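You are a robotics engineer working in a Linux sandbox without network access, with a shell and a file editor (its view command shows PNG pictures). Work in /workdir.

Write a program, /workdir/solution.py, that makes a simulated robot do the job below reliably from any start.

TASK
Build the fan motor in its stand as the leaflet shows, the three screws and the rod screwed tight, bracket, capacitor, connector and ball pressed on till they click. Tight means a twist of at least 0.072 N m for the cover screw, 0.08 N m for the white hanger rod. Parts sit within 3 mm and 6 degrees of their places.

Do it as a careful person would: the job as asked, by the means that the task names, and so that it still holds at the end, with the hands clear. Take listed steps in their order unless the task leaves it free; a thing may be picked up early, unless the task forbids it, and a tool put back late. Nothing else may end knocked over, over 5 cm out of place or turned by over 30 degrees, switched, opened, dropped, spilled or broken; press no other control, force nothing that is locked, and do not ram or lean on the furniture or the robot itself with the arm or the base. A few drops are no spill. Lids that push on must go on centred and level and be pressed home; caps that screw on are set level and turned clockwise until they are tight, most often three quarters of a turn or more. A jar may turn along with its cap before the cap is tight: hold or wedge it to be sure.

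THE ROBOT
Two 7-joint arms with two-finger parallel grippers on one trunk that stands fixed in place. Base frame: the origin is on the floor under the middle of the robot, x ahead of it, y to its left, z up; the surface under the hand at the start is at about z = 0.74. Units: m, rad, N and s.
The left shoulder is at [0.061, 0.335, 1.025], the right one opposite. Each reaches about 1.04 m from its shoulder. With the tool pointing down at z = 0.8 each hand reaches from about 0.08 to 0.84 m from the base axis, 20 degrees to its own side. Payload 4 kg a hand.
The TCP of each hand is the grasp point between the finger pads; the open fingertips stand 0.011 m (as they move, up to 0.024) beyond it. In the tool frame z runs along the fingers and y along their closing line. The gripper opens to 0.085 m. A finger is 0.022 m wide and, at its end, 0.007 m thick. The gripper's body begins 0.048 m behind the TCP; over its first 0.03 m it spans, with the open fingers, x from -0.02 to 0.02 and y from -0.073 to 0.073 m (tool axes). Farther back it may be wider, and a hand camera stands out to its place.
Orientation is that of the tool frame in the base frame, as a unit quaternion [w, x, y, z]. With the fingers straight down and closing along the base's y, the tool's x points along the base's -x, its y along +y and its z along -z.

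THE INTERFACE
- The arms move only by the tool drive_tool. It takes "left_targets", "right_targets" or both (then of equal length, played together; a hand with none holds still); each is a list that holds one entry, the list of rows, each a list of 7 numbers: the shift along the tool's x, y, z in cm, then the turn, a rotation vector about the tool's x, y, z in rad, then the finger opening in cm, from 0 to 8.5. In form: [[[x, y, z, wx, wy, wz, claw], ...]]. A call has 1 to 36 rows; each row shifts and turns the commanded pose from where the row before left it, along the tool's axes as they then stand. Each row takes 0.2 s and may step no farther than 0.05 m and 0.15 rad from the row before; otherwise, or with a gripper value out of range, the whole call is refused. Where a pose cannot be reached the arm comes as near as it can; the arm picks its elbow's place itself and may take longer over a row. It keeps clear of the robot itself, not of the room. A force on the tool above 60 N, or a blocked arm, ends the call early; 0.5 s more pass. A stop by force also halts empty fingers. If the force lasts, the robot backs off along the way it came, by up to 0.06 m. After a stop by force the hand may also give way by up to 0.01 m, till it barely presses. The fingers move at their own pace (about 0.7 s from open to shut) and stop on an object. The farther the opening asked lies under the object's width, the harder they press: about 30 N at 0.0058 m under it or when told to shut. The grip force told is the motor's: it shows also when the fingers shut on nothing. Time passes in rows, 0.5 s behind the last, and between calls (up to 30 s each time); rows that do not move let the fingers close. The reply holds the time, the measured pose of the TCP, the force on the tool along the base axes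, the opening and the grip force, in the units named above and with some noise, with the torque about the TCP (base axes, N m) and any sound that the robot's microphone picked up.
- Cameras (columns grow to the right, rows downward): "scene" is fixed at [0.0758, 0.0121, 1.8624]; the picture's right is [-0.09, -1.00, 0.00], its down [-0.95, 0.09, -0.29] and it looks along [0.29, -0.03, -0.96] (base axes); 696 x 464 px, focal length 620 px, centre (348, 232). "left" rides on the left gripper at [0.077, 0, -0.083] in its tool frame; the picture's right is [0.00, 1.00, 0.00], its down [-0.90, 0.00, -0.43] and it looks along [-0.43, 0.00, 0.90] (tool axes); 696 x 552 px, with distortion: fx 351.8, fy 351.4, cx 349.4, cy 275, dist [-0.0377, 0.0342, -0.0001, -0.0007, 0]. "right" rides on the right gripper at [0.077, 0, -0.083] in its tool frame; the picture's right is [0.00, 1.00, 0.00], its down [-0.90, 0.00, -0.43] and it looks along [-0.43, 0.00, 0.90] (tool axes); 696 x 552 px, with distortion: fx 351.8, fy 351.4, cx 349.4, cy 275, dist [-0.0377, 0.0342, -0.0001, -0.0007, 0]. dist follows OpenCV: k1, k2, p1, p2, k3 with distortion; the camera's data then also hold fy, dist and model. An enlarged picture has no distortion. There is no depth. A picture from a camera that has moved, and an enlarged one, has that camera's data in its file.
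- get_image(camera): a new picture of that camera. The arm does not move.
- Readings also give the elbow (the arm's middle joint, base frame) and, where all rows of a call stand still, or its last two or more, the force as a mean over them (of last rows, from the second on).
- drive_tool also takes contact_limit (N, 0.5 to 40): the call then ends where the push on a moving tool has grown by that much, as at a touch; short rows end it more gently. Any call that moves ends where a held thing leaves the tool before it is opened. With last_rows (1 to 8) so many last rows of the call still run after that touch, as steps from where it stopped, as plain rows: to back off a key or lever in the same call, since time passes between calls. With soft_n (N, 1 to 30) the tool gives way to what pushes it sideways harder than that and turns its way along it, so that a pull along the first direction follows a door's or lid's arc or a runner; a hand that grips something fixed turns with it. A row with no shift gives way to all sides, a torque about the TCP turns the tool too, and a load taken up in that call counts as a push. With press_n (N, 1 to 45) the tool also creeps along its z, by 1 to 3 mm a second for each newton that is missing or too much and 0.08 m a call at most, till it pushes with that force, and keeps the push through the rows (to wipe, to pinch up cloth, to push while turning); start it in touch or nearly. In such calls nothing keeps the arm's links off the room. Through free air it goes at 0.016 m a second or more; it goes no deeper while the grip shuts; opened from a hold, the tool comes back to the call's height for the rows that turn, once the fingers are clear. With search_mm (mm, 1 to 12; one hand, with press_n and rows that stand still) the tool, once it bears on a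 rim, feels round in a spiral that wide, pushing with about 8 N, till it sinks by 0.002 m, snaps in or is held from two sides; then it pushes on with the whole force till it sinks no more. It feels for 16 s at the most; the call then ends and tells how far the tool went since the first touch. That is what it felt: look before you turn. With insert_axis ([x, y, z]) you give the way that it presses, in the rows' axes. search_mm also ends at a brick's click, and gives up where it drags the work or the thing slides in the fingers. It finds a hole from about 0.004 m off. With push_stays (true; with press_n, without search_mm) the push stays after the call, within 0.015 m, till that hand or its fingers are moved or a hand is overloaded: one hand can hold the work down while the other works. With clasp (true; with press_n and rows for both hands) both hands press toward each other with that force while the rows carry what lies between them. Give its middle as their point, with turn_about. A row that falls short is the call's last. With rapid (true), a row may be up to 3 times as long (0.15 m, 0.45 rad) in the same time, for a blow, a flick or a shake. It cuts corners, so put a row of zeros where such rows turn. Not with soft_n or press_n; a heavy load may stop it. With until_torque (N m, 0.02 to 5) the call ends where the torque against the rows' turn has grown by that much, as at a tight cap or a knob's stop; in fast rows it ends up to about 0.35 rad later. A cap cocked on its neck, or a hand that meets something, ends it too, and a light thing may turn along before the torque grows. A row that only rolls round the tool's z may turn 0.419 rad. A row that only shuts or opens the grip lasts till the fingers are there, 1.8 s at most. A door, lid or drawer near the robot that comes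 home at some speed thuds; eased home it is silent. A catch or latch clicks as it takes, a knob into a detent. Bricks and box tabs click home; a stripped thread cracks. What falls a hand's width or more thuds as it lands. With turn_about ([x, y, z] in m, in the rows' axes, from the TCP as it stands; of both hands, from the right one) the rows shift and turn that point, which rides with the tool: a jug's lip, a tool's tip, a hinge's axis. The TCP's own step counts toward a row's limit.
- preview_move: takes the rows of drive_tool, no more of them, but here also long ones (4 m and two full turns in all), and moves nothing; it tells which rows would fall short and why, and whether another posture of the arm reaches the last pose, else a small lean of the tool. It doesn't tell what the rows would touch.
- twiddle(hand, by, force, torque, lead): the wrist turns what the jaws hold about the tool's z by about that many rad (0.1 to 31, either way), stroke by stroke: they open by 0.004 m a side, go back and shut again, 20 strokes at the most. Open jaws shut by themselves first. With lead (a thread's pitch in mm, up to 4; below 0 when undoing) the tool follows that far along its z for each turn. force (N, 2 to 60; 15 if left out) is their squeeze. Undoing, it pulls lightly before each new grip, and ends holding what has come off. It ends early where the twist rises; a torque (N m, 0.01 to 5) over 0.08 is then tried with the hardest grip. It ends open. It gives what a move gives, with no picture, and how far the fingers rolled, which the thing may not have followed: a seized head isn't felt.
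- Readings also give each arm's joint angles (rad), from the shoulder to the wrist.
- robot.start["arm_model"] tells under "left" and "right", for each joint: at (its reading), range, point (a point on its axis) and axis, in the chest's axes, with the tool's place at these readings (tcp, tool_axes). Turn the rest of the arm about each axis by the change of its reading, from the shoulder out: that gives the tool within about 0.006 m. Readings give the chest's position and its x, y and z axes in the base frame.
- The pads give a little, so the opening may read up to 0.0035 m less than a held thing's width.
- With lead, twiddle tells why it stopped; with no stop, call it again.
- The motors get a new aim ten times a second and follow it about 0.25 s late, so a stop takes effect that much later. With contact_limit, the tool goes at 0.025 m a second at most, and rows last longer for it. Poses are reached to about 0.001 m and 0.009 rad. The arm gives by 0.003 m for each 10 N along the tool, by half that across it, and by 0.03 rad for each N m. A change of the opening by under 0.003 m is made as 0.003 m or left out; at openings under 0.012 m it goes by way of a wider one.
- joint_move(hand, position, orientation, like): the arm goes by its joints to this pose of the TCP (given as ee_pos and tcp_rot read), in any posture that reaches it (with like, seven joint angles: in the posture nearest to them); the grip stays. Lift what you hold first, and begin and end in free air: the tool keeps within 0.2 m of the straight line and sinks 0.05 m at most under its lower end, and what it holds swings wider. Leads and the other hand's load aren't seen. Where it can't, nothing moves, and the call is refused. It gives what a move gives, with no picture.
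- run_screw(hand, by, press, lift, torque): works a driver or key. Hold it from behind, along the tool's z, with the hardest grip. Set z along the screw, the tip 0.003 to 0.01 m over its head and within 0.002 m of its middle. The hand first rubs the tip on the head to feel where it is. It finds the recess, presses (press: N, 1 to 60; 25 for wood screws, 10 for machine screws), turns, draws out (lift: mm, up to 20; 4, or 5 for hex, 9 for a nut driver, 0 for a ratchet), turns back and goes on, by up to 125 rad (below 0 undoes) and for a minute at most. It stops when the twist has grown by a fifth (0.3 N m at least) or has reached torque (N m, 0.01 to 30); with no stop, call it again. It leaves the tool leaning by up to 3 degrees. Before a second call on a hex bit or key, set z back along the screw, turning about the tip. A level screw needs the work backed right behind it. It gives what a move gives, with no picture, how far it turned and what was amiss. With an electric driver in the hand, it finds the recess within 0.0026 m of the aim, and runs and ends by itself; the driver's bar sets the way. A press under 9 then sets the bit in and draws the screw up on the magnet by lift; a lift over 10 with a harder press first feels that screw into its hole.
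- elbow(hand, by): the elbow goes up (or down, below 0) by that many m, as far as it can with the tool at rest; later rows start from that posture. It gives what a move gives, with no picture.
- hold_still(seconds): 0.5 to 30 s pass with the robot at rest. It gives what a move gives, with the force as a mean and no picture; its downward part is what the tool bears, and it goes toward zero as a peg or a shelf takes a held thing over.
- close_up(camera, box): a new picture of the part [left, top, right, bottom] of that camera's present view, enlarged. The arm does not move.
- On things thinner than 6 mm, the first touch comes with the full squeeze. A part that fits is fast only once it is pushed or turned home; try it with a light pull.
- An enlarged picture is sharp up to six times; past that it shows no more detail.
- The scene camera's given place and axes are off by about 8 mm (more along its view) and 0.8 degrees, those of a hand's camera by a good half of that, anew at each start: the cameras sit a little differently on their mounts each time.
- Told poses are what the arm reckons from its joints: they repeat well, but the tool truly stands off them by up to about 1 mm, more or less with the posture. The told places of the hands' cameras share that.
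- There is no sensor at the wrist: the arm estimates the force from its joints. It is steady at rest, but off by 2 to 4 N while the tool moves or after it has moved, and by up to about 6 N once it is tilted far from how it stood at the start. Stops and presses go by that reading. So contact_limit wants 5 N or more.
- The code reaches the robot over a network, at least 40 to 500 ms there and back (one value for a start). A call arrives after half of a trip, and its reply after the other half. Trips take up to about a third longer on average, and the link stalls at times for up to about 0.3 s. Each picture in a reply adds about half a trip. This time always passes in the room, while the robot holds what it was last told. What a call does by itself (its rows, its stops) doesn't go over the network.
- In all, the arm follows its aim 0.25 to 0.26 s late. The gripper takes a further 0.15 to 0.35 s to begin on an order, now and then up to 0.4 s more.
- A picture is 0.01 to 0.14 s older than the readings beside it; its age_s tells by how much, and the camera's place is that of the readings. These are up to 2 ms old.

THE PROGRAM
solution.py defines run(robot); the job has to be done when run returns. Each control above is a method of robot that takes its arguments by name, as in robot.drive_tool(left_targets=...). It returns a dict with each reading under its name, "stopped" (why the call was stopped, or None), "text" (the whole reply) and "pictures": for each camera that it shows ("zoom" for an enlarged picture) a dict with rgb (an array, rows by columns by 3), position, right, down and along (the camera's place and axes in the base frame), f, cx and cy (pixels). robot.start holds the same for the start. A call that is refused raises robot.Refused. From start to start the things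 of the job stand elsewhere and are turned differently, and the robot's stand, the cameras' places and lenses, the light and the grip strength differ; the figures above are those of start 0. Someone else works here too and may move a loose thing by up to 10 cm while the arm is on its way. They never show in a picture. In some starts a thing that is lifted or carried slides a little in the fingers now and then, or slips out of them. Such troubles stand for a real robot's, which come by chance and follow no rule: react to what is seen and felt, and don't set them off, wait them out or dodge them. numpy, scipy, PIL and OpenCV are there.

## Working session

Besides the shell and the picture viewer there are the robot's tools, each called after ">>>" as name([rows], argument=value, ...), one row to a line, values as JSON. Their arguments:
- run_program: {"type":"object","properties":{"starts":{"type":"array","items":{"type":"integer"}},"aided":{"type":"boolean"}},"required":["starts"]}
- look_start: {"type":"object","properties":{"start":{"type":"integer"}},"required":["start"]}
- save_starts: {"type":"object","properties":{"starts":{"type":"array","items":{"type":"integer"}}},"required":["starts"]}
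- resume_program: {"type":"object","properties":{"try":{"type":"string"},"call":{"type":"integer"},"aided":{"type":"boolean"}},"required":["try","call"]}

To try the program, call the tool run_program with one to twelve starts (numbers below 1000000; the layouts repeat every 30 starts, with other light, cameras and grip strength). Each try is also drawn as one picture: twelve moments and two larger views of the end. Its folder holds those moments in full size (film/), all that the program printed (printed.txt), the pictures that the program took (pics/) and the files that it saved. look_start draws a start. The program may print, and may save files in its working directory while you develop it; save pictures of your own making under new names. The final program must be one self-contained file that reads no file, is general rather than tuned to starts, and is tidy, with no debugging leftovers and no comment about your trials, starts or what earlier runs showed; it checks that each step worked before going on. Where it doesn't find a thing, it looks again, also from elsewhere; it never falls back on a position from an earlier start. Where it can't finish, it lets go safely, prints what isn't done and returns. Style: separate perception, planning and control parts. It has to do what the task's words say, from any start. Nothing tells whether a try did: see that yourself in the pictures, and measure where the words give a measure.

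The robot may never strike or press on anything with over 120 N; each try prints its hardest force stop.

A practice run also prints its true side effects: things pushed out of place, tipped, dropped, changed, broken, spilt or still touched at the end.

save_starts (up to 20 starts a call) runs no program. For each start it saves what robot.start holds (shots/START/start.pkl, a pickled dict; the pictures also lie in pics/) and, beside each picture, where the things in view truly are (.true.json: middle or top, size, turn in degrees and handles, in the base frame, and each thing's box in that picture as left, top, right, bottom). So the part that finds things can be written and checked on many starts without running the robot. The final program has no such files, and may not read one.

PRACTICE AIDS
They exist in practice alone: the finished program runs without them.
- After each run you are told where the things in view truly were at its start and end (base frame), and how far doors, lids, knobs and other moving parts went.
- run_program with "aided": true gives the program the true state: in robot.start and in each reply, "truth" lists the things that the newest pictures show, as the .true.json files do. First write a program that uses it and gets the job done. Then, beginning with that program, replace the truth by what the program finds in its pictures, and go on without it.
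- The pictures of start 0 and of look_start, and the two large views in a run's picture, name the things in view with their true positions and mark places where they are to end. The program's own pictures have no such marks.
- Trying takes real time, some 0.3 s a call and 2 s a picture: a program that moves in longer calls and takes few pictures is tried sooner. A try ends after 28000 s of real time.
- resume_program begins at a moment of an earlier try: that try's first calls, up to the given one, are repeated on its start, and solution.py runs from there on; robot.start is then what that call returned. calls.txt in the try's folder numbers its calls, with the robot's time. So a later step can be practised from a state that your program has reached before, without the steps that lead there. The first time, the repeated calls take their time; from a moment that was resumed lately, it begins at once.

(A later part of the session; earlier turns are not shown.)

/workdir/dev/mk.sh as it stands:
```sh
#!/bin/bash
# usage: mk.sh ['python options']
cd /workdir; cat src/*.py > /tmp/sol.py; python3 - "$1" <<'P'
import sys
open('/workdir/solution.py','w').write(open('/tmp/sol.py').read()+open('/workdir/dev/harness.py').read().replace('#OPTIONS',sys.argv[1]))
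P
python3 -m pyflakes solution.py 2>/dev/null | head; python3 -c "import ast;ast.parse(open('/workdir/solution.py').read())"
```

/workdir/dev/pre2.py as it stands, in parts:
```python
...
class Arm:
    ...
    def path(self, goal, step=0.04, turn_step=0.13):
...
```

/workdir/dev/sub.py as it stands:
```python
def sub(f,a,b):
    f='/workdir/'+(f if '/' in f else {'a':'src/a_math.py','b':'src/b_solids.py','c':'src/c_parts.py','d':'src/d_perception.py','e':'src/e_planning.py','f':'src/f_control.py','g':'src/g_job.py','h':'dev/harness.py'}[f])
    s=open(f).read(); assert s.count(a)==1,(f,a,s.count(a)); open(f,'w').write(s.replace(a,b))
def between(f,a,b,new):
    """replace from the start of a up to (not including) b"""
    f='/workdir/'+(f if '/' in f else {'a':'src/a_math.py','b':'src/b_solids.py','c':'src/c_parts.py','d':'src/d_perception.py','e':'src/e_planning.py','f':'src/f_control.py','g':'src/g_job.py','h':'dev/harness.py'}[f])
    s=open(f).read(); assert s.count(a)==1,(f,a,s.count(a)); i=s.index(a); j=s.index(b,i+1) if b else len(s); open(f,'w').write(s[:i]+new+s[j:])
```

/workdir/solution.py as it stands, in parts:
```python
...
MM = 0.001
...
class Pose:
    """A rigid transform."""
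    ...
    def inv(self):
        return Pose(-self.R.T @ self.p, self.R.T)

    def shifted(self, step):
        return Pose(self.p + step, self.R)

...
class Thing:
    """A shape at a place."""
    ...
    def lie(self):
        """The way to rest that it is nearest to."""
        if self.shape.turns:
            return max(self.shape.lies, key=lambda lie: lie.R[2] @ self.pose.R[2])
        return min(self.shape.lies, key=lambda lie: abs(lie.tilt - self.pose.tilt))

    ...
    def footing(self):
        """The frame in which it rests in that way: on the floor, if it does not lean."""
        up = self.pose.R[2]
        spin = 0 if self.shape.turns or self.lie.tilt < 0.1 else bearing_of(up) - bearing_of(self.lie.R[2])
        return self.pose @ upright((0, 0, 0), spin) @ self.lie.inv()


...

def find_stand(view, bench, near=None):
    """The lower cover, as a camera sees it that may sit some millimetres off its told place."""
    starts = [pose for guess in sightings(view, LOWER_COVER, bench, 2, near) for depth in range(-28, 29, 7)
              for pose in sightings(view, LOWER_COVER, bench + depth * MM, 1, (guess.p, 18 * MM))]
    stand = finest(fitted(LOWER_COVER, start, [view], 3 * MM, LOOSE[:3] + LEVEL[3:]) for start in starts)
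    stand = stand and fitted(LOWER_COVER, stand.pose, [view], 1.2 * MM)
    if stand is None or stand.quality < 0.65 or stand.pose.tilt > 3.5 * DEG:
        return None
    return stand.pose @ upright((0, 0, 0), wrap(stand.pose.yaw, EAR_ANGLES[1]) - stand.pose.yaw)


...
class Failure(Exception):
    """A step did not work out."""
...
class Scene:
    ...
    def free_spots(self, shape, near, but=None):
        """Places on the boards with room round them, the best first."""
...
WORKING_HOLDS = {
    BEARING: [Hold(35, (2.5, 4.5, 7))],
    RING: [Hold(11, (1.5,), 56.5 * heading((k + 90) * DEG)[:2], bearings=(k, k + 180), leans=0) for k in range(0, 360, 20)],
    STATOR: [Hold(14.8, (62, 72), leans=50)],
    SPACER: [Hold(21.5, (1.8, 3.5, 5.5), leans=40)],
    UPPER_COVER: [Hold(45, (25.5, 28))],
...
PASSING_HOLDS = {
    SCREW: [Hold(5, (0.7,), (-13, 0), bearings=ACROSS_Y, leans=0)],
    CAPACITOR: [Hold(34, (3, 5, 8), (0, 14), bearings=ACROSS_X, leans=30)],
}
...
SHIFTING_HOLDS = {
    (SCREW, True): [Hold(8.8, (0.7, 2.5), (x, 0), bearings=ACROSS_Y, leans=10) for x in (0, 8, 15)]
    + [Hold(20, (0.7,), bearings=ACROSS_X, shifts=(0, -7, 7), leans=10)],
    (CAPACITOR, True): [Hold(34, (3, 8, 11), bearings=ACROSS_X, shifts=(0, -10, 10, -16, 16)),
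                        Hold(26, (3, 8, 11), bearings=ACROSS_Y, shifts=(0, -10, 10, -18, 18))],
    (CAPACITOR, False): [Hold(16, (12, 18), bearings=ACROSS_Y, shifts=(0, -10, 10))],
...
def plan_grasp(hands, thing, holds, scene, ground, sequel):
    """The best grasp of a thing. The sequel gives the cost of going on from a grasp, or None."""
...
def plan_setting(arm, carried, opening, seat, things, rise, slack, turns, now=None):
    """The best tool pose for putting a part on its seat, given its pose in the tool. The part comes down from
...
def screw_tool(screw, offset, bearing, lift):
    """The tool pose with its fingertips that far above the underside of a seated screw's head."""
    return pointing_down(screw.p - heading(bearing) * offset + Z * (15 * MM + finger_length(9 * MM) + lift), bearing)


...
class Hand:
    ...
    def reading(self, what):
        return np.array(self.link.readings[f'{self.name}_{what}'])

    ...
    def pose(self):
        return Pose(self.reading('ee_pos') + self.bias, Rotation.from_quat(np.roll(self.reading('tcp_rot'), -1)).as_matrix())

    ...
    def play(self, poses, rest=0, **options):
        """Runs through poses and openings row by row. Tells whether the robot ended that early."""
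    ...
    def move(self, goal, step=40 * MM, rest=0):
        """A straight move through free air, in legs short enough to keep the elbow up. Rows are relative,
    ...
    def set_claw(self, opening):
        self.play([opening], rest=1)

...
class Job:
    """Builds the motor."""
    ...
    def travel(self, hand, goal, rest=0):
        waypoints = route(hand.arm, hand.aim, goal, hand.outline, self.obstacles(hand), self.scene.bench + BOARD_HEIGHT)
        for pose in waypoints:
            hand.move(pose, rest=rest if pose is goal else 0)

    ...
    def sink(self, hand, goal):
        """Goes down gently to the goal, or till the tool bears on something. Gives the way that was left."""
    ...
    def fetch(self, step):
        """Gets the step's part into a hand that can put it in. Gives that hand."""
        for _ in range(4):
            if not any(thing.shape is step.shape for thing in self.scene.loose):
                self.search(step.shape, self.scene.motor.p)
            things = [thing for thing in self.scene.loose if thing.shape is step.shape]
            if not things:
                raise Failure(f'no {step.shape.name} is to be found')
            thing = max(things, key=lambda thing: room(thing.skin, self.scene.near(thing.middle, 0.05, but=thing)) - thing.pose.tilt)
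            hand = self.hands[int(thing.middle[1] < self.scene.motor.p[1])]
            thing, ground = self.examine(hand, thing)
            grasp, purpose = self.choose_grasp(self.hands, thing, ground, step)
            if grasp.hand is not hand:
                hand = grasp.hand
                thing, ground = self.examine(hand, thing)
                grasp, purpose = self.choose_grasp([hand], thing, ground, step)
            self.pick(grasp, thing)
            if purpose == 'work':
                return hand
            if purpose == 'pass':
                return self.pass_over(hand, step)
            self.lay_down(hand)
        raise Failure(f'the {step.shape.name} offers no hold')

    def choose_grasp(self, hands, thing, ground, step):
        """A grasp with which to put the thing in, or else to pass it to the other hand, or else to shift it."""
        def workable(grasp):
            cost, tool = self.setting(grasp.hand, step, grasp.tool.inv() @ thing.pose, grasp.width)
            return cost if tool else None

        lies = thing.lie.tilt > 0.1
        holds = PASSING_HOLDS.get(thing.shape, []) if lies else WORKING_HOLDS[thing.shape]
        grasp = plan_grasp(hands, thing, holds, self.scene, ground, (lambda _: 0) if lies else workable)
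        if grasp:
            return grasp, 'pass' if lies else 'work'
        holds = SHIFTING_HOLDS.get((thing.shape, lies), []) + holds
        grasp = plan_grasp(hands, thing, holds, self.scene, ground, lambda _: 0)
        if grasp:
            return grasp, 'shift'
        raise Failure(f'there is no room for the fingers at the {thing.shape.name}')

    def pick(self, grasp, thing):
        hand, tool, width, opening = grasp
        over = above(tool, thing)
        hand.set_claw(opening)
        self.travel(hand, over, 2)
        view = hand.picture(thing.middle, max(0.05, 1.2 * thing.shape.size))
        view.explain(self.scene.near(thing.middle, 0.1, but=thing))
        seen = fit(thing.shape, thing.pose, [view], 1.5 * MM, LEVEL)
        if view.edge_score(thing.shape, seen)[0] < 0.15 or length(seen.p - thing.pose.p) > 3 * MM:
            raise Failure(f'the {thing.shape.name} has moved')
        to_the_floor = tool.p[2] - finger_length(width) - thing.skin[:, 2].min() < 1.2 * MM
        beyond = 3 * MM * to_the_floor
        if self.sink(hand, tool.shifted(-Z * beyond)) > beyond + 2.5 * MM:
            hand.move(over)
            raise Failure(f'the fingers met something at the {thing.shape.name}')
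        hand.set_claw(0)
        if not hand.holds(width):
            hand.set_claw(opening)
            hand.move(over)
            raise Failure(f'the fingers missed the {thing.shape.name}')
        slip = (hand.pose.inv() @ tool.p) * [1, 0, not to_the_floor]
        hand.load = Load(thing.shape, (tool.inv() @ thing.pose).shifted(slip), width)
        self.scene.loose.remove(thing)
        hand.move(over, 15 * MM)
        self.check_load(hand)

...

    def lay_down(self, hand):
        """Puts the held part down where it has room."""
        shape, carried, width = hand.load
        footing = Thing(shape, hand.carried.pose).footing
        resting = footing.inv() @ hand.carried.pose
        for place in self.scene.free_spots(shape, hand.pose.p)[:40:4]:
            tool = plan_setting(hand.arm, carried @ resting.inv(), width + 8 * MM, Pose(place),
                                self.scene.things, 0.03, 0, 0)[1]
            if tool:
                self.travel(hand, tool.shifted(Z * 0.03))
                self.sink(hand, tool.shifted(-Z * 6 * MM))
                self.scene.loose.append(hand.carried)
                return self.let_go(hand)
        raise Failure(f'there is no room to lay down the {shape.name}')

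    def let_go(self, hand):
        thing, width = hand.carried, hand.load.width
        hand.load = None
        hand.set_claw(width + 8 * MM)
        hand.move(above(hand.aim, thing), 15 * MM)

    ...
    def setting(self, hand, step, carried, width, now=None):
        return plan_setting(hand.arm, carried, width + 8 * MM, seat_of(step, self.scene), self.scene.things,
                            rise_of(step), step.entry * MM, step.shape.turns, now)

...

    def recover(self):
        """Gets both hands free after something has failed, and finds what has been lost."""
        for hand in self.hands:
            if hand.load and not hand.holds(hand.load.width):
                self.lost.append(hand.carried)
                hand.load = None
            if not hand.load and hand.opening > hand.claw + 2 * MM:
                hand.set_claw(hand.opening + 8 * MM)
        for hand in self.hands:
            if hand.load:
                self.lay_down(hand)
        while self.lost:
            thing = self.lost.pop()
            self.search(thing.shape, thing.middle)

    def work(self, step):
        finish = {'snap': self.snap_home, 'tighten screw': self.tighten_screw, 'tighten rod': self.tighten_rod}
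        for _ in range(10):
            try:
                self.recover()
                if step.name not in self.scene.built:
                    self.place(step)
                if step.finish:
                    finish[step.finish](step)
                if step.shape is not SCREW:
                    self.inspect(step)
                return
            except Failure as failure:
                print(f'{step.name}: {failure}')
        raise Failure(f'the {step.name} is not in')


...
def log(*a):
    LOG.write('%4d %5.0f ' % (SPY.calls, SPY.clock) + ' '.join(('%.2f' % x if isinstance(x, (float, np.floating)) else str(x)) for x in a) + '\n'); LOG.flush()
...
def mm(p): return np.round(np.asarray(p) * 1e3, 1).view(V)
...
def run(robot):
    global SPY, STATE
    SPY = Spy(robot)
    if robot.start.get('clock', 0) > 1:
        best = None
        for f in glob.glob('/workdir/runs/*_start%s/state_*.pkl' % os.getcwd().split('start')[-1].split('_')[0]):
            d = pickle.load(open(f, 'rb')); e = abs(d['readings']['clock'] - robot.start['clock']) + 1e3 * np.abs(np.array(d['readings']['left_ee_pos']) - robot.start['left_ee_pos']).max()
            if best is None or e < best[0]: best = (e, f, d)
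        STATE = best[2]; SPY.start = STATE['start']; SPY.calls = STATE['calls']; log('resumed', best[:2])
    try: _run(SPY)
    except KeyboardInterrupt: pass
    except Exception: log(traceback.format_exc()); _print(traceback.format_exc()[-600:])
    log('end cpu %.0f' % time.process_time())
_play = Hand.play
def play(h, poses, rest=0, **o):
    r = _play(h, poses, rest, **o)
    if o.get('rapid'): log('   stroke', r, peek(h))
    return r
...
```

View /tmp/m.png

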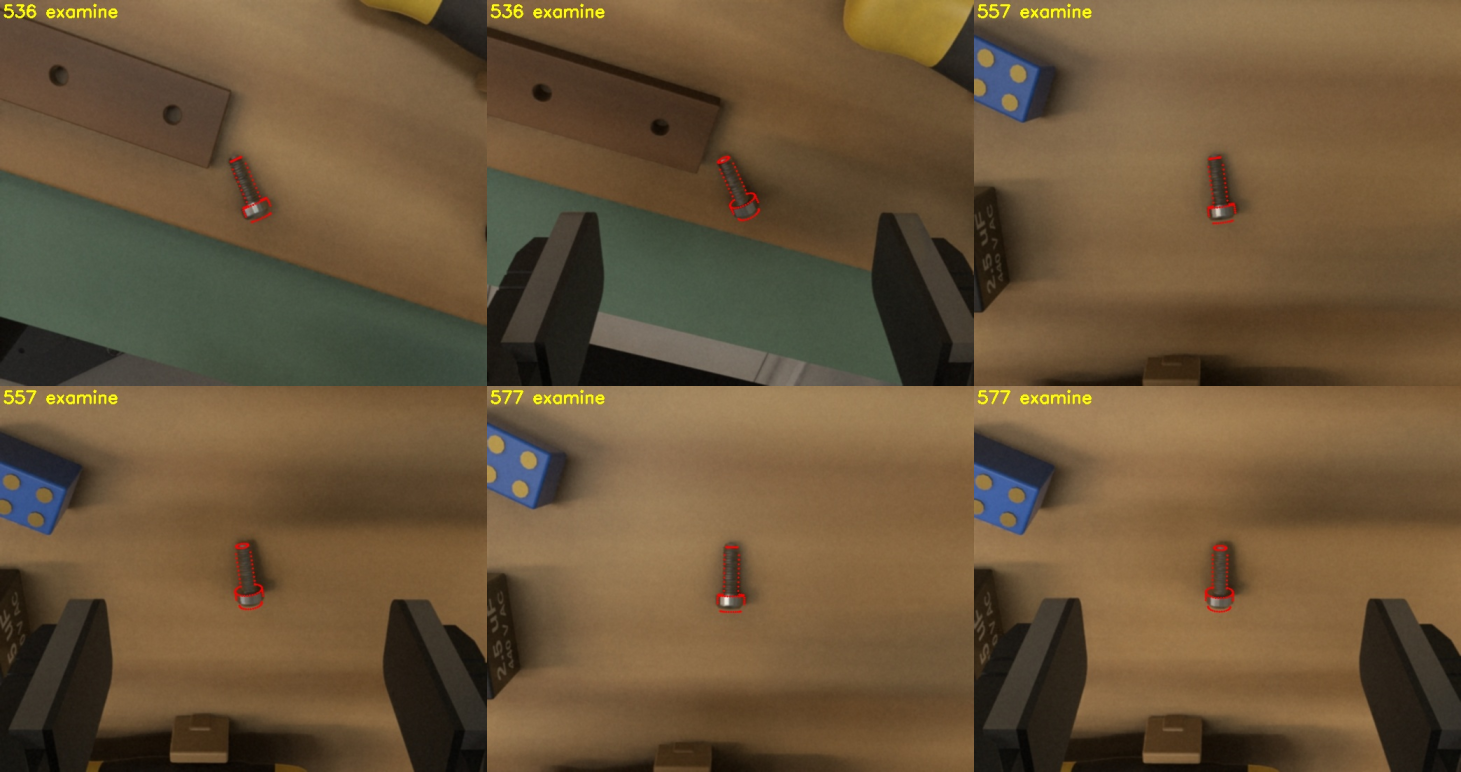

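```bash
cd /workdir && python3 - <<'E'
import sys; sys.path.insert(0,'dev')
from sub import *
between('g','    def lay_down(self, hand):','    def let_go(','''    def lay_down(self, hand, step):
        """Puts the held part down where it can be taken up again in a better way."""
        shape, carried, width = hand.load
        resting = Thing(shape, hand.carried.pose).footing.inv() @ hand.carried.pose
        places = self.scene.free_spots(shape, hand.pose.p)[:60:6]
        for choosy, place in itertools.product((True, False), places):
            tool = plan_setting(hand.arm, carried @ resting.inv(), width + 8 * MM, Pose(place),
                                self.scene.things, 0.03, 0, 0)[1]
            if tool and (not choosy or self.useful_grasp(self.hands, Thing(shape, tool @ carried), Level(place), step)):
                self.travel(hand, tool.shifted(Z * 0.03))
                self.sink(hand, tool.shifted(-Z * 12 * MM))
                self.scene.loose.append(hand.carried)
                return self.let_go(hand)
        raise Failure(f'there is no room to lay down the {shape.name}')

''')
between('g','    def choose_grasp(self','    def pick(','''    def useful_grasp(self, hands, thing, ground, step):
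        """A grasp with which to put the thing in, or else to pass it to the other hand, with its purpose."""
        def workable(grasp):
            cost, tool = self.setting(grasp.hand, step, grasp.tool.inv() @ thing.pose, grasp.width)
            return cost if tool else None

        lies = thing.lie.tilt > 0.1
        holds = PASSING_HOLDS.get(thing.shape, []) if lies else WORKING_HOLDS[thing.shape]
        grasp = plan_grasp(hands, thing, holds, self.scene, ground, (lambda _: 0) if lies else workable)
        return grasp and (grasp, 'pass' if lies else 'work')

    def choose_grasp(self, hands, thing, ground, step):
        """A useful grasp, or else one with which to shift the thing."""
        choice = self.useful_grasp(hands, thing, ground, step)
        if choice:
            return choice
        lies = thing.lie.tilt > 0.1
        holds = SHIFTING_HOLDS.get((thing.shape, lies), []) + (PASSING_HOLDS if lies else WORKING_HOLDS).get(thing.shape, [])
        grasp = plan_grasp(hands, thing, holds, self.scene, ground, lambda _: 0)
        if grasp:
            return grasp, 'shift'
        raise Failure(f'there is no room for the fingers at the {thing.shape.name}')

''')
sub('g','''            self.lay_down(hand)
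        raise''','''            self.lay_down(hand, step)
        raise''')
sub('g','''                self.lay_down(hand)
        while''','''                self.lay_down(hand, step)
        while''')
sub('g','def recover(self):','def recover(self, step):')
sub('g','self.recover()','self.recover(step)')
sub('d','''def find_stand(''','''class Level:
    """Level ground at the height of a point."""

    def __init__(self, point):
        self.height = point[2]

    def distance(self, points):
        return points[:, 2] - self.height


def find_stand(''')
sub('h','''    log('end cpu %.0f' % time.process_time())''','''    log('end cpu %.0f' % time.process_time())''')
E
cat > dev/x_twist.py <<'E'
_nip = Job.nip_screw
def nip(job, hand, tool_at, middle):
    r = _nip(job, hand, tool_at, middle)
    if not LAST.get('tw'):
        LAST['tw'] = 1; screw = tool_at.args[0]; out = []
        st = [screw_tool(screw, 0, middle + a, 0.3 * MM) for a in np.linspace(0.2, -0.2, 5)]
        for k in range(3):
            hand.move(st[0].shifted(Z * 5 * MM)); hand.move(st[0]); hand.play([0.0, *st[1:]]); a = float(hand.reading('moment')[2]); o = hand.opening; g = float(hand.reading('gripper_force'))
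            hand.set_claw(16 * MM); out.append(round(a - float(hand.reading('moment')[2]), 3))
        hand.move(hand.aim.shifted(Z * 0.015)); log('  slip twist', out, mm(o), 'grip', g)
    return r
Job.nip_screw = nip
E
dev/mk.sh ""; cat dev/x_twist.py >> solution.py; python3 -m pyflakes solution.py | head
```

```text
python3.13: No module named pyflakes
```

>>> run_program(starts=[1,2,3,4,5,7,10,11,15,17,19,22], aided=true)

```text
start 1: the program ran to its end; ended at 1586 s after 889 calls; force stops 0; side effects: none; picture: runs/029_start1/film.png
truly, at the start (base frame, m): ball bearing middle [0.438, 0.313, 0.753], turned -90.0 degrees; rotor ring middle [0.503, 0.533, 0.755], turned -90.0 degrees; wound stator middle [0.653, 0.533, 0.802], turned -90.0 degrees; brass spacer middle [0.389, 0.513, 0.745], turned -25.0 degrees; ball bearing middle [0.438, 0.383, 0.753], turned -90.0 degrees; upper motor cover middle [0.617, 0.368, 0.766], turned -90.0 degrees; black collar middle [0.421, -0.185, 0.757], turned 21.0 degrees; white bell cover middle [0.663, -0.028, 0.783], turned -90.0 degrees; cover screw middle [0.458, -0.171, 0.752], turned -155.0 degrees; cover screw middle [0.43, 0.028, 0.751], turned -38.0 degrees; cover screw middle [0.446, -0.232, 0.752], turned -151.0 degrees; clip bracket middle [0.563, -0.018, 0.755], turned -90.0 degrees; black box capacitor middle [0.563, -0.098, 0.761], turned -90.0 degrees; blue connector middle [0.503, -0.251, 0.757], turned 15.0 degrees; white hanger rod middle [0.678, -0.133, 0.807], turned -90.0 degrees; black hanger ball middle [0.562, -0.222, 0.759], turned 50.0 degrees
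truly, at the end (base frame, m): ball bearing middle [0.568, 0.156, 0.763], turned -109.0 degrees; rotor ring middle [0.569, 0.155, 0.785], turned -130.0 degrees; wound stator middle [0.653, 0.533, 0.802], turned -90.0 degrees; brass spacer middle [0.389, 0.513, 0.745], turned -25.0 degrees; ball bearing middle [0.438, 0.383, 0.753], turned -90.0 degrees; upper motor cover middle [0.617, 0.368, 0.766], turned -90.0 degrees; black collar middle [0.421, -0.185, 0.757], turned 21.0 degrees; white bell cover middle [0.663, -0.028, 0.783], turned -90.0 degrees; cover screw middle [0.458, -0.171, 0.752], turned -155.0 degrees; cover screw middle [0.43, 0.028, 0.751], turned -38.0 degrees; cover screw middle [0.446, -0.232, 0.752], turned -151.0 degrees; clip bracket middle [0.563, -0.018, 0.755], turned -90.0 degrees; black box capacitor middle [0.563, -0.098, 0.761], turned -90.0 degrees; blue connector middle [0.503, -0.251, 0.757], turned 15.0 degrees; white hanger rod middle [0.678, -0.133, 0.807], turned -90.0 degrees; black hanger ball middle [0.562, -0.222, 0.759], turned 50.0 degrees
rotor ring: the rotor ring is not on its seat
rotor ring: no rotor ring is to be found
rotor ring: no rotor ring is to be found
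rotor ring: no rotor ring is to be found
rotor ring: no rotor ring is to be found
rotor ring: no rotor ring is to be found
rotor ring: no rotor ring is to be found
rotor ring: no rotor ring is to be found
rotor ring: no rotor ring is to be found
rotor ring: no rotor ring is to be found
Traceback (most recent call last):
  File "solution.py", line 2146, in run
    try: _run(SPY)
         ~~~~^^^^^
  File "solution.py", line 1989, in run
    job.work(step)
    ~~~~~~~~^^^^^^
  File "solution.py", line 2132, in work
    return _work(job, step)
  File "solution.py", line 1982, in work
    raise Failure(f'the {step.name} is not in')
<run_path>.Failure: the rotor ring is not in

start 2: the simulator could not run this start; take another

start 3: the program did not end by itself; ended at 148 s after 61 calls; force stops 0; side effects: none; picture: runs/029_start3/film.png
truly, at the start (base frame, m): ball bearing middle [0.438, 0.163, 0.753], turned -90.0 degrees; rotor ring middle [0.503, 0.383, 0.755], turned -90.0 degrees; wound stator middle [0.732, 0.406, 0.792], turned -111.0 degrees; brass spacer middle [0.413, 0.401, 0.753], turned 99.0 degrees; ball bearing middle [0.438, 0.233, 0.753], turned -90.0 degrees; upper motor cover middle [0.617, 0.218, 0.766], turned -90.0 degrees; black collar middle [0.438, -0.283, 0.757], turned -90.0 degrees; white bell cover middle [0.663, -0.178, 0.783], turned -90.0 degrees; cover screw middle [0.438, -0.148, 0.758], turned -90.0 degrees; cover screw middle [0.455, -0.382, 0.752], turned -157.0 degrees; cover screw middle [0.438, -0.218, 0.758], turned -90.0 degrees; clip bracket middle [0.557, -0.184, 0.755], turned 93.0 degrees; black box capacitor middle [0.49, -0.12, 0.756], turned 88.0 degrees; blue connector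 middle [0.55, -0.367, 0.757], turned 93.0 degrees; white hanger rod middle [0.678, -0.283, 0.807], turned -90.0 degrees; black hanger ball middle [0.578, -0.315, 0.759], turned -176.0 degrees
truly, at the end (base frame, m): ball bearing middle [0.438, 0.163, 0.753], turned -90.0 degrees; rotor ring middle [0.503, 0.383, 0.755], turned -90.0 degrees; wound stator middle [0.732, 0.406, 0.792], turned -111.0 degrees; brass spacer middle [0.413, 0.401, 0.753], turned 99.0 degrees; ball bearing middle [0.438, 0.233, 0.753], turned -90.0 degrees; upper motor cover middle [0.617, 0.218, 0.766], turned -90.0 degrees; black collar middle [0.438, -0.283, 0.757], turned -90.0 degrees; white bell cover middle [0.663, -0.178, 0.783], turned -90.0 degrees; cover screw middle [0.438, -0.148, 0.758], turned -90.0 degrees; cover screw middle [0.455, -0.382, 0.752], turned -157.0 degrees; cover screw middle [0.438, -0.218, 0.758], turned -90.0 degrees; clip bracket middle [0.557, -0.184, 0.755], turned 93.0 degrees; black box capacitor middle [0.49, -0.12, 0.756], turned 88.0 degrees; blue connector middle [0.55, -0.367, 0.757], turned 93.0 degrees; white hanger rod middle [0.678, -0.283, 0.807], turned -90.0 degrees; black hanger ball middle [0.578, -0.315, 0.759], turned -176.0 degrees

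start 4: the program ran to its end; ended at 2053 s after 1033 calls; force stops 0; side effects: none; picture: runs/029_start4/film.png
truly, at the start (base frame, m): ball bearing middle [0.288, 0.163, 0.753], turned -90.0 degrees; rotor ring middle [0.353, 0.383, 0.755], turned -90.0 degrees; wound stator middle [0.617, 0.417, 0.792], turned -180.0 degrees; brass spacer middle [0.288, 0.298, 0.753], turned -90.0 degrees; ball bearing middle [0.288, 0.233, 0.753], turned -90.0 degrees; upper motor cover middle [0.467, 0.218, 0.766], turned -90.0 degrees; black collar middle [0.288, -0.283, 0.757], turned -90.0 degrees; white bell cover middle [0.513, -0.178, 0.783], turned -90.0 degrees; cover screw middle [0.305, -0.248, 0.752], turned 66.0 degrees; cover screw middle [0.288, -0.183, 0.758], turned -90.0 degrees; cover screw middle [0.288, -0.218, 0.758], turned -90.0 degrees; clip bracket middle [0.413, -0.168, 0.755], turned -90.0 degrees; black box capacitor middle [0.402, -0.257, 0.756], turned -118.0 degrees; blue connector middle [0.414, -0.412, 0.757], turned 113.0 degrees; white hanger rod middle [0.528, -0.283, 0.807], turned -90.0 degrees; black hanger ball middle [0.521, -0.352, 0.759], turned 60.0 degrees
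truly, at the end (base frame, m): ball bearing middle [0.418, 0.007, 0.763], turned -91.0 degrees; rotor ring middle [0.417, 0.007, 0.781], turned -150.0 degrees; wound stator middle [0.418, 0.007, 0.812], turned 120.0 degrees; brass spacer middle [0.418, 0.007, 0.798], turned -108.0 degrees; ball bearing middle [0.417, 0.006, 0.808], turned -105.0 degrees; upper motor cover middle [0.427, 0.006, 0.799], turned -90.0 degrees; black collar middle [0.418, 0.007, 0.827], turned -76.0 degrees; white bell cover middle [0.513, -0.178, 0.783], turned -90.0 degrees; cover screw middle [0.379, -0.061, 0.786], turned 51.0 degrees; cover screw middle [0.379, 0.074, 0.786], turned 103.0 degrees; clip bracket middle [0.413, -0.168, 0.755], turned -90.0 degrees; black box capacitor middle [0.402, -0.257, 0.756], turned -113.0 degrees; blue connector middle [0.414, -0.412, 0.757], turned 113.0 degrees; white hanger rod middle [0.528, -0.283, 0.807], turned -90.0 degrees; black hanger ball middle [0.521, -0.352, 0.759], turned 60.0 degrees; motor parts board middle [0.413, 0.299, 0.75], turned -90.0 degrees
screw 3: the screw was not where it had been seen
screw 3: the screw was not where it had been seen
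screw 3: the right hand missed the screw
collar: the collar cannot be put in as it is held
collar: the collar is not on its seat
collar: the collar was not where it had been seen
collar: the collar was not where it had been seen
collar: the collar was not where it had been seen
collar: the collar was not where it had been seen
collar: the collar was not where it had been seen
collar: the collar was not where it had been seen
collar: no collar is to be found
collar: no collar is to be found
Traceback (most recent call last):
  File "solution.py", line 2146, in run
    try: _run(SPY)
         ~~~~^^^^^
  File "solution.py", line 1989, in run
    job.work(step)
    ~~~~~~~~^^^^^^
  File "solution.py", line 2132, in work
    return _work(job, step)
  File "solution.py", line 1982, in work
    raise Failure(f'the {step.name} is not in')
<run_path>.Failure: the collar is not in

start 5: the program ran to its end; ended at 2439 s after 1397 calls; force stops 0; side effects: none; picture: runs/029_start5/film.png
truly, at the start (base frame, m): ball bearing middle [0.388, 0.213, 0.753], turned -90.0 degrees; rotor ring middle [0.453, 0.433, 0.755], turned -90.0 degrees; wound stator middle [0.738, 0.397, 0.792], turned -175.0 degrees; brass spacer middle [0.388, 0.348, 0.753], turned -90.0 degrees; ball bearing middle [0.388, 0.283, 0.753], turned -90.0 degrees; upper motor cover middle [0.567, 0.268, 0.766], turned -90.0 degrees; black collar middle [0.375, -0.32, 0.757], turned 172.0 degrees; white bell cover middle [0.613, -0.128, 0.783], turned -90.0 degrees; cover screw middle [0.388, -0.098, 0.758], turned -90.0 degrees; cover screw middle [0.388, -0.133, 0.758], turned -90.0 degrees; cover screw middle [0.409, -0.268, 0.752], turned -52.0 degrees; clip bracket middle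 [0.513, -0.118, 0.755], turned -90.0 degrees; black box capacitor middle [0.513, -0.198, 0.761], turned -90.0 degrees; blue connector middle [0.528, -0.304, 0.757], turned 157.0 degrees; white hanger rod middle [0.628, -0.233, 0.807], turned -90.0 degrees; black hanger ball middle [0.473, -0.366, 0.759], turned 26.0 degrees
truly, at the end (base frame, m): ball bearing middle [0.518, 0.057, 0.763], turned -113.0 degrees; rotor ring middle [0.517, 0.057, 0.781], turned -125.0 degrees; wound stator middle [0.518, 0.058, 0.812], turned 86.0 degrees; brass spacer middle [0.518, 0.058, 0.798], turned -129.0 degrees; ball bearing middle [0.518, 0.058, 0.808], turned -113.0 degrees; upper motor cover middle [0.527, 0.057, 0.799], turned -90.0 degrees; white bell cover middle [0.613, -0.128, 0.783], turned -90.0 degrees; cover screw middle [0.479, 0.125, 0.786], turned 103.0 degrees; cover screw middle [0.596, 0.057, 0.786], turned -24.0 degrees; clip bracket middle [0.518, 0.058, 0.839], turned -89.0 degrees; black box capacitor middle [0.517, 0.084, 0.848], turned -88.0 degrees; blue connector middle [0.524, 0.039, 0.85], turned -88.0 degrees; white hanger rod middle [0.628, -0.233, 0.807], turned -90.0 degrees; black hanger ball middle [0.473, -0.366, 0.759], turned 26.0 degrees; motor parts board middle [0.513, 0.348, 0.75], turned -90.0 degrees; yellow screwdriver middle [0.446, -0.202, 0.768], turned 90.0 degrees
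rotor ring: the left hand was stopped: stopped in row 1 (left hand): the held thing left the tool; the commanded pose is now the measured one
rotor ring: the left hand was stopped: stopped in row 1 (left hand): the held thing left the tool; the commanded pose is now the measured one
screw 3: the screw was not where it had been seen
screw 3: the fingers missed the screw
bracket: the right hand cannot reach [0.5 0.1 0.9]
capacitor: the right hand cannot reach [0.5 0.1 0.9]
capacitor: the capacitor is not on its seat
capacitor: the left hand cannot reach [0.5 0.1 0.9]
connector: the right hand cannot reach [0.5 0.  0.9]
connector: the connector is not on its seat
connector: no connector is to be found
connector: no connector is to be found
connector: no connector is to be found
connector: no connector is to be found
connector: no connector is to be found
connector: no connector is to be found
connector: no connector is to be found
connector: no connector is to be found
Traceback (most recent call last):
  File "solution.py", line 2146, in run
    try: _run(SPY)
         ~~~~^^^^^
  File "solution.py", line 1989, in run
    job.work(step)
    ~~~~~~~~^^^^^^
  File "solution.py", line 2132, in work
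    return _work(job, step)
  File "solution.py", line 1982, in work
    raise Failure(f'the {step.name} is not in')
<run_path>.Failure: the connector is not in

start 7: the simulator could not run this start; take another

start 10: the program ran to its end; ended at 646 s after 305 calls; force stops 0; side effects: cf bearing0 is still touched; picture: runs/029_start10/film.png
truly, at the start (base frame, m): ball bearing middle [0.438, 0.263, 0.753], turned -90.0 degrees; rotor ring middle [0.503, 0.483, 0.755], turned -90.0 degrees; wound stator middle [0.709, 0.516, 0.8], turned -68.0 degrees; brass spacer middle [0.438, 0.398, 0.753], turned -90.0 degrees; ball bearing middle [0.438, 0.333, 0.753], turned -90.0 degrees; upper motor cover middle [0.617, 0.318, 0.766], turned -90.0 degrees; black collar middle [0.56, -0.046, 0.757], turned -159.0 degrees; white bell cover middle [0.663, -0.078, 0.783], turned -90.0 degrees; cover screw middle [0.438, -0.048, 0.758], turned -90.0 degrees; cover screw middle [0.438, -0.178, 0.752], turned 69.0 degrees; cover screw middle [0.426, -0.018, 0.752], turned -2.0 degrees; clip bracket middle [0.413, -0.241, 0.755], turned 13.0 degrees; black box capacitor middle [0.562, -0.135, 0.756], turned 99.0 degrees; blue connector middle [0.571, -0.254, 0.757], turned -141.0 degrees; white hanger rod middle [0.678, -0.183, 0.807], turned -90.0 degrees; black hanger ball middle [0.648, -0.278, 0.759], turned -72.0 degrees
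truly, at the end (base frame, m): ball bearing middle [0.568, 0.106, 0.779], turned -110.0 degrees; rotor ring middle [0.503, 0.483, 0.755], turned -90.0 degrees; wound stator middle [0.709, 0.516, 0.8], turned -68.0 degrees; brass spacer middle [0.438, 0.398, 0.753], turned -90.0 degrees; ball bearing middle [0.485, 0.351, 0.753], turned -90.0 degrees; upper motor cover middle [0.617, 0.318, 0.766], turned -90.0 degrees; black collar middle [0.56, -0.046, 0.757], turned -159.0 degrees; white bell cover middle [0.663, -0.078, 0.783], turned -90.0 degrees; cover screw middle [0.438, -0.048, 0.758], turned -90.0 degrees; cover screw middle [0.438, -0.178, 0.752], turned 69.0 degrees; cover screw middle [0.426, -0.018, 0.752], turned -2.0 degrees; clip bracket middle [0.413, -0.241, 0.755], turned 13.0 degrees; black box capacitor middle [0.562, -0.135, 0.756], turned 99.0 degrees; blue connector middle [0.571, -0.254, 0.757], turned -141.0 degrees; white hanger rod middle [0.678, -0.183, 0.807], turned -90.0 degrees; black hanger ball middle [0.648, -0.278, 0.759], turned -72.0 degrees
lower bearing: the lower bearing cannot be put in as it is held
lower bearing: the lower bearing cannot be put in as it is held
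lower bearing: the lower bearing cannot be put in as it is held
lower bearing: the lower bearing cannot be put in as it is held
lower bearing: the lower bearing cannot be put in as it is held
lower bearing: the lower bearing cannot be put in as it is held
lower bearing: the lower bearing cannot be put in as it is held
lower bearing: the lower bearing cannot be put in as it is held
lower bearing: the lower bearing cannot be put in as it is held
lower bearing: the lower bearing cannot be put in as it is held
Traceback (most recent call last):
  File "solution.py", line 2146, in run
    try: _run(SPY)
         ~~~~^^^^^
  File "solution.py", line 1989, in run
    job.work(step)
    ~~~~~~~~^^^^^^
  File "solution.py", line 2132, in work
    return _work(job, step)
  File "solution.py", line 1982, in work
    raise Failure(f'the {step.name} is not in')
<run_path>.Failure: the lower bearing is not in

start 11: the program ran to its end; ended at 1039 s after 510 calls; force stops 0; side effects: none; picture: runs/029_start11/film.png
truly, at the start (base frame, m): ball bearing middle [0.438, 0.163, 0.753], turned -90.0 degrees; rotor ring middle [0.503, 0.383, 0.755], turned -90.0 degrees; wound stator middle [0.653, 0.383, 0.802], turned -90.0 degrees; brass spacer middle [0.438, 0.298, 0.753], turned -90.0 degrees; ball bearing middle [0.396, 0.391, 0.751], turned -81.0 degrees; upper motor cover middle [0.617, 0.218, 0.766], turned -90.0 degrees; black collar middle [0.439, -0.256, 0.757], turned 0.0 degrees; white bell cover middle [0.663, -0.178, 0.783], turned -90.0 degrees; cover screw middle [0.438, -0.148, 0.758], turned -90.0 degrees; cover screw middle [0.481, -0.129, 0.751], turned 65.0 degrees; cover screw middle [0.549, -0.231, 0.751], turned 55.0 degrees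; clip bracket middle [0.563, -0.168, 0.755], turned -90.0 degrees; black box capacitor middle [0.43, -0.103, 0.753], turned 90.0 degrees; blue connector middle [0.622, -0.269, 0.757], turned 112.0 degrees; white hanger rod middle [0.678, -0.283, 0.807], turned -90.0 degrees; black hanger ball middle [0.7, -0.383, 0.759], turned -150.0 degrees
truly, at the end (base frame, m): ball bearing middle [0.568, 0.007, 0.763], turned -87.0 degrees; rotor ring middle [0.568, 0.007, 0.781], turned -130.0 degrees; wound stator middle [0.569, 0.007, 0.812], turned -130.0 degrees; brass spacer middle [0.569, 0.007, 0.798], turned -130.0 degrees; ball bearing middle [0.569, 0.007, 0.808], turned -123.0 degrees; upper motor cover middle [0.578, 0.007, 0.799], turned -91.0 degrees; black collar middle [0.439, -0.256, 0.757], turned 0.0 degrees; white bell cover middle [0.663, -0.178, 0.783], turned -90.0 degrees; cover screw middle [0.438, -0.148, 0.758], turned -90.0 degrees; cover screw middle [0.481, -0.129, 0.751], turned 65.0 degrees; cover screw middle [0.549, -0.231, 0.751], turned 55.0 degrees; clip bracket middle [0.563, -0.168, 0.755], turned -90.0 degrees; black box capacitor middle [0.43, -0.103, 0.753], turned 90.0 degrees; blue connector middle [0.622, -0.269, 0.757], turned 112.0 degrees; white hanger rod middle [0.678, -0.283, 0.807], turned -90.0 degrees; black hanger ball middle [0.7, -0.383, 0.759], turned -150.0 degrees
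screw 1: the screw was not where it had been seen
screw 1: the screw was not where it had been seen
screw 1: the screw was not where it had been seen
screw 1: the screw was not where it had been seen
screw 1: the screw was not where it had been seen
screw 1: the screw was not where it had been seen
screw 1: the screw was not where it had been seen
screw 1: the screw was not where it had been seen
screw 1: the screw was not where it had been seen
screw 1: the screw was not where it had been seen
Traceback (most recent call last):
  File "solution.py", line 2146, in run
    try: _run(SPY)
         ~~~~^^^^^
  File "solution.py", line 1989, in run
    job.work(step)
    ~~~~~~~~^^^^^^
  File "solution.py", line 2132, in work
    return _work(job, step)
  File "solution.py", line 1982, in work
    raise Failure(f'the {step.name} is not in')
<run_path>.Failure: the screw 1 is not in

start 15: the program did not end by itself; ended at 141 s after 65 calls; force stops 0; side effects: none; picture: runs/029_start15/film.png
truly, at the start (base frame, m): ball bearing middle [0.438, 0.313, 0.753], turned -90.0 degrees; rotor ring middle [0.503, 0.533, 0.755], turned -90.0 degrees; wound stator middle [0.721, 0.552, 0.8], turned 150.0 degrees; brass spacer middle [0.406, 0.531, 0.753], turned -153.0 degrees; ball bearing middle [0.438, 0.383, 0.753], turned -90.0 degrees; upper motor cover middle [0.617, 0.368, 0.766], turned -90.0 degrees; black collar middle [0.438, -0.133, 0.757], turned -90.0 degrees; white bell cover middle [0.663, -0.028, 0.783], turned -90.0 degrees; cover screw middle [0.438, 0.002, 0.758], turned -90.0 degrees; cover screw middle [0.448, -0.104, 0.752], turned -106.0 degrees; cover screw middle [0.561, 0.027, 0.752], turned 61.0 degrees; clip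 bracket middle [0.423, -0.198, 0.755], turned -137.0 degrees; black box capacitor middle [0.569, -0.053, 0.756], turned -132.0 degrees; blue connector middle [0.604, -0.137, 0.757], turned -122.0 degrees; white hanger rod middle [0.678, -0.133, 0.807], turned -90.0 degrees; black hanger ball middle [0.543, -0.257, 0.759], turned -44.0 degrees
truly, at the end (base frame, m): ball bearing middle [0.438, 0.313, 0.753], turned -90.0 degrees; rotor ring middle [0.503, 0.533, 0.755], turned -90.0 degrees; wound stator middle [0.721, 0.552, 0.8], turned 150.0 degrees; brass spacer middle [0.406, 0.531, 0.753], turned -153.0 degrees; ball bearing middle [0.438, 0.383, 0.753], turned -90.0 degrees; upper motor cover middle [0.617, 0.368, 0.766], turned -90.0 degrees; black collar middle [0.438, -0.133, 0.757], turned -90.0 degrees; white bell cover middle [0.663, -0.028, 0.783], turned -90.0 degrees; cover screw middle [0.438, 0.002, 0.758], turned -90.0 degrees; cover screw middle [0.448, -0.104, 0.752], turned -106.0 degrees; cover screw middle [0.561, 0.027, 0.752], turned 61.0 degrees; clip bracket middle [0.423, -0.198, 0.755], turned -137.0 degrees; black box capacitor middle [0.569, -0.053, 0.756], turned -132.0 degrees; blue connector middle [0.604, -0.137, 0.757], turned -122.0 degrees; white hanger rod middle [0.678, -0.133, 0.807], turned -90.0 degrees; black hanger ball middle [0.543, -0.257, 0.759], turned -44.0 degrees

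start 17: the program ran to its end; ended at 1017 s after 475 calls; force stops 0; side effects: cf screw1 is still touched; picture: runs/029_start17/film.png
truly, at the start (base frame, m): ball bearing middle [0.488, 0.263, 0.753], turned -90.0 degrees; rotor ring middle [0.553, 0.483, 0.755], turned -90.0 degrees; wound stator middle [0.703, 0.483, 0.802], turned -90.0 degrees; brass spacer middle [0.686, 0.582, 0.745], turned 133.0 degrees; ball bearing middle [0.488, 0.333, 0.753], turned -90.0 degrees; upper motor cover middle [0.667, 0.318, 0.766], turned -90.0 degrees; black collar middle [0.486, -0.23, 0.757], turned -147.0 degrees; white bell cover middle [0.713, -0.078, 0.783], turned -90.0 degrees; cover screw middle [0.469, -0.151, 0.752], turned -169.0 degrees; cover screw middle [0.524, -0.029, 0.751], turned 79.0 degrees; cover screw middle [0.485, -0.016, 0.751], turned 48.0 degrees; clip bracket middle [0.613, -0.068, 0.755], turned -90.0 degrees; black box capacitor middle [0.613, -0.148, 0.761], turned -90.0 degrees; blue connector middle [0.739, -0.297, 0.757], turned -7.0 degrees; white hanger rod middle [0.728, -0.183, 0.807], turned -90.0 degrees; black hanger ball middle [0.7, -0.238, 0.759], turned 103.0 degrees
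truly, at the end (base frame, m): ball bearing middle [0.618, 0.106, 0.763], turned -111.0 degrees; rotor ring middle [0.618, 0.106, 0.781], turned -129.0 degrees; wound stator middle [0.618, 0.106, 0.812], turned -129.0 degrees; brass spacer middle [0.618, 0.106, 0.798], turned 12.0 degrees; ball bearing middle [0.619, 0.106, 0.808], turned -110.0 degrees; upper motor cover middle [0.628, 0.106, 0.799], turned -90.0 degrees; black collar middle [0.486, -0.23, 0.757], turned -147.0 degrees; white bell cover middle [0.713, -0.078, 0.783], turned -90.0 degrees; cover screw middle [0.469, -0.152, 0.751], turned -112.0 degrees; cover screw middle [0.582, 0.276, 0.783], turned -95.0 degrees; cover screw middle [0.478, 0.004, 0.743], turned 47.0 degrees; clip bracket middle [0.613, -0.068, 0.755], turned -90.0 degrees; black box capacitor middle [0.613, -0.148, 0.761], turned -90.0 degrees; blue connector middle [0.739, -0.297, 0.757], turned -7.0 degrees; white hanger rod middle [0.728, -0.183, 0.807], turned -90.0 degrees; black hanger ball middle [0.7, -0.238, 0.759], turned 103.0 degrees
screw 1: the right hand was stopped: stopped in row 4 (right hand): the held thing left the tool; the commanded pose is now the measured one
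screw 1: the screw 1 cannot be put in as it is held
screw 1: the hands cannot meet to pass the screw
screw 1: the hands cannot meet to pass the screw
screw 1: the hands cannot meet to pass the screw
screw 1: the hands cannot meet to pass the screw
screw 1: the hands cannot meet to pass the screw
screw 1: the hands cannot meet to pass the screw
screw 1: the hands cannot meet to pass the screw
screw 1: the hands cannot meet to pass the screw
Traceback (most recent call last):
  File "solution.py", line 2146, in run
    try: _run(SPY)
         ~~~~^^^^^
  File "solution.py", line 1989, in run
    job.work(step)
    ~~~~~~~~^^^^^^
  File "solution.py", line 2132, in work
    return _work(job, step)
  File "solution.py", line 1982, in work
    raise Failure(f'the {step.name} is not in')
<run_path>.Failure: the screw 1 is not in

start 19: the simulator could not run this start; take another

start 22: the simulator could not run this start; take another
```

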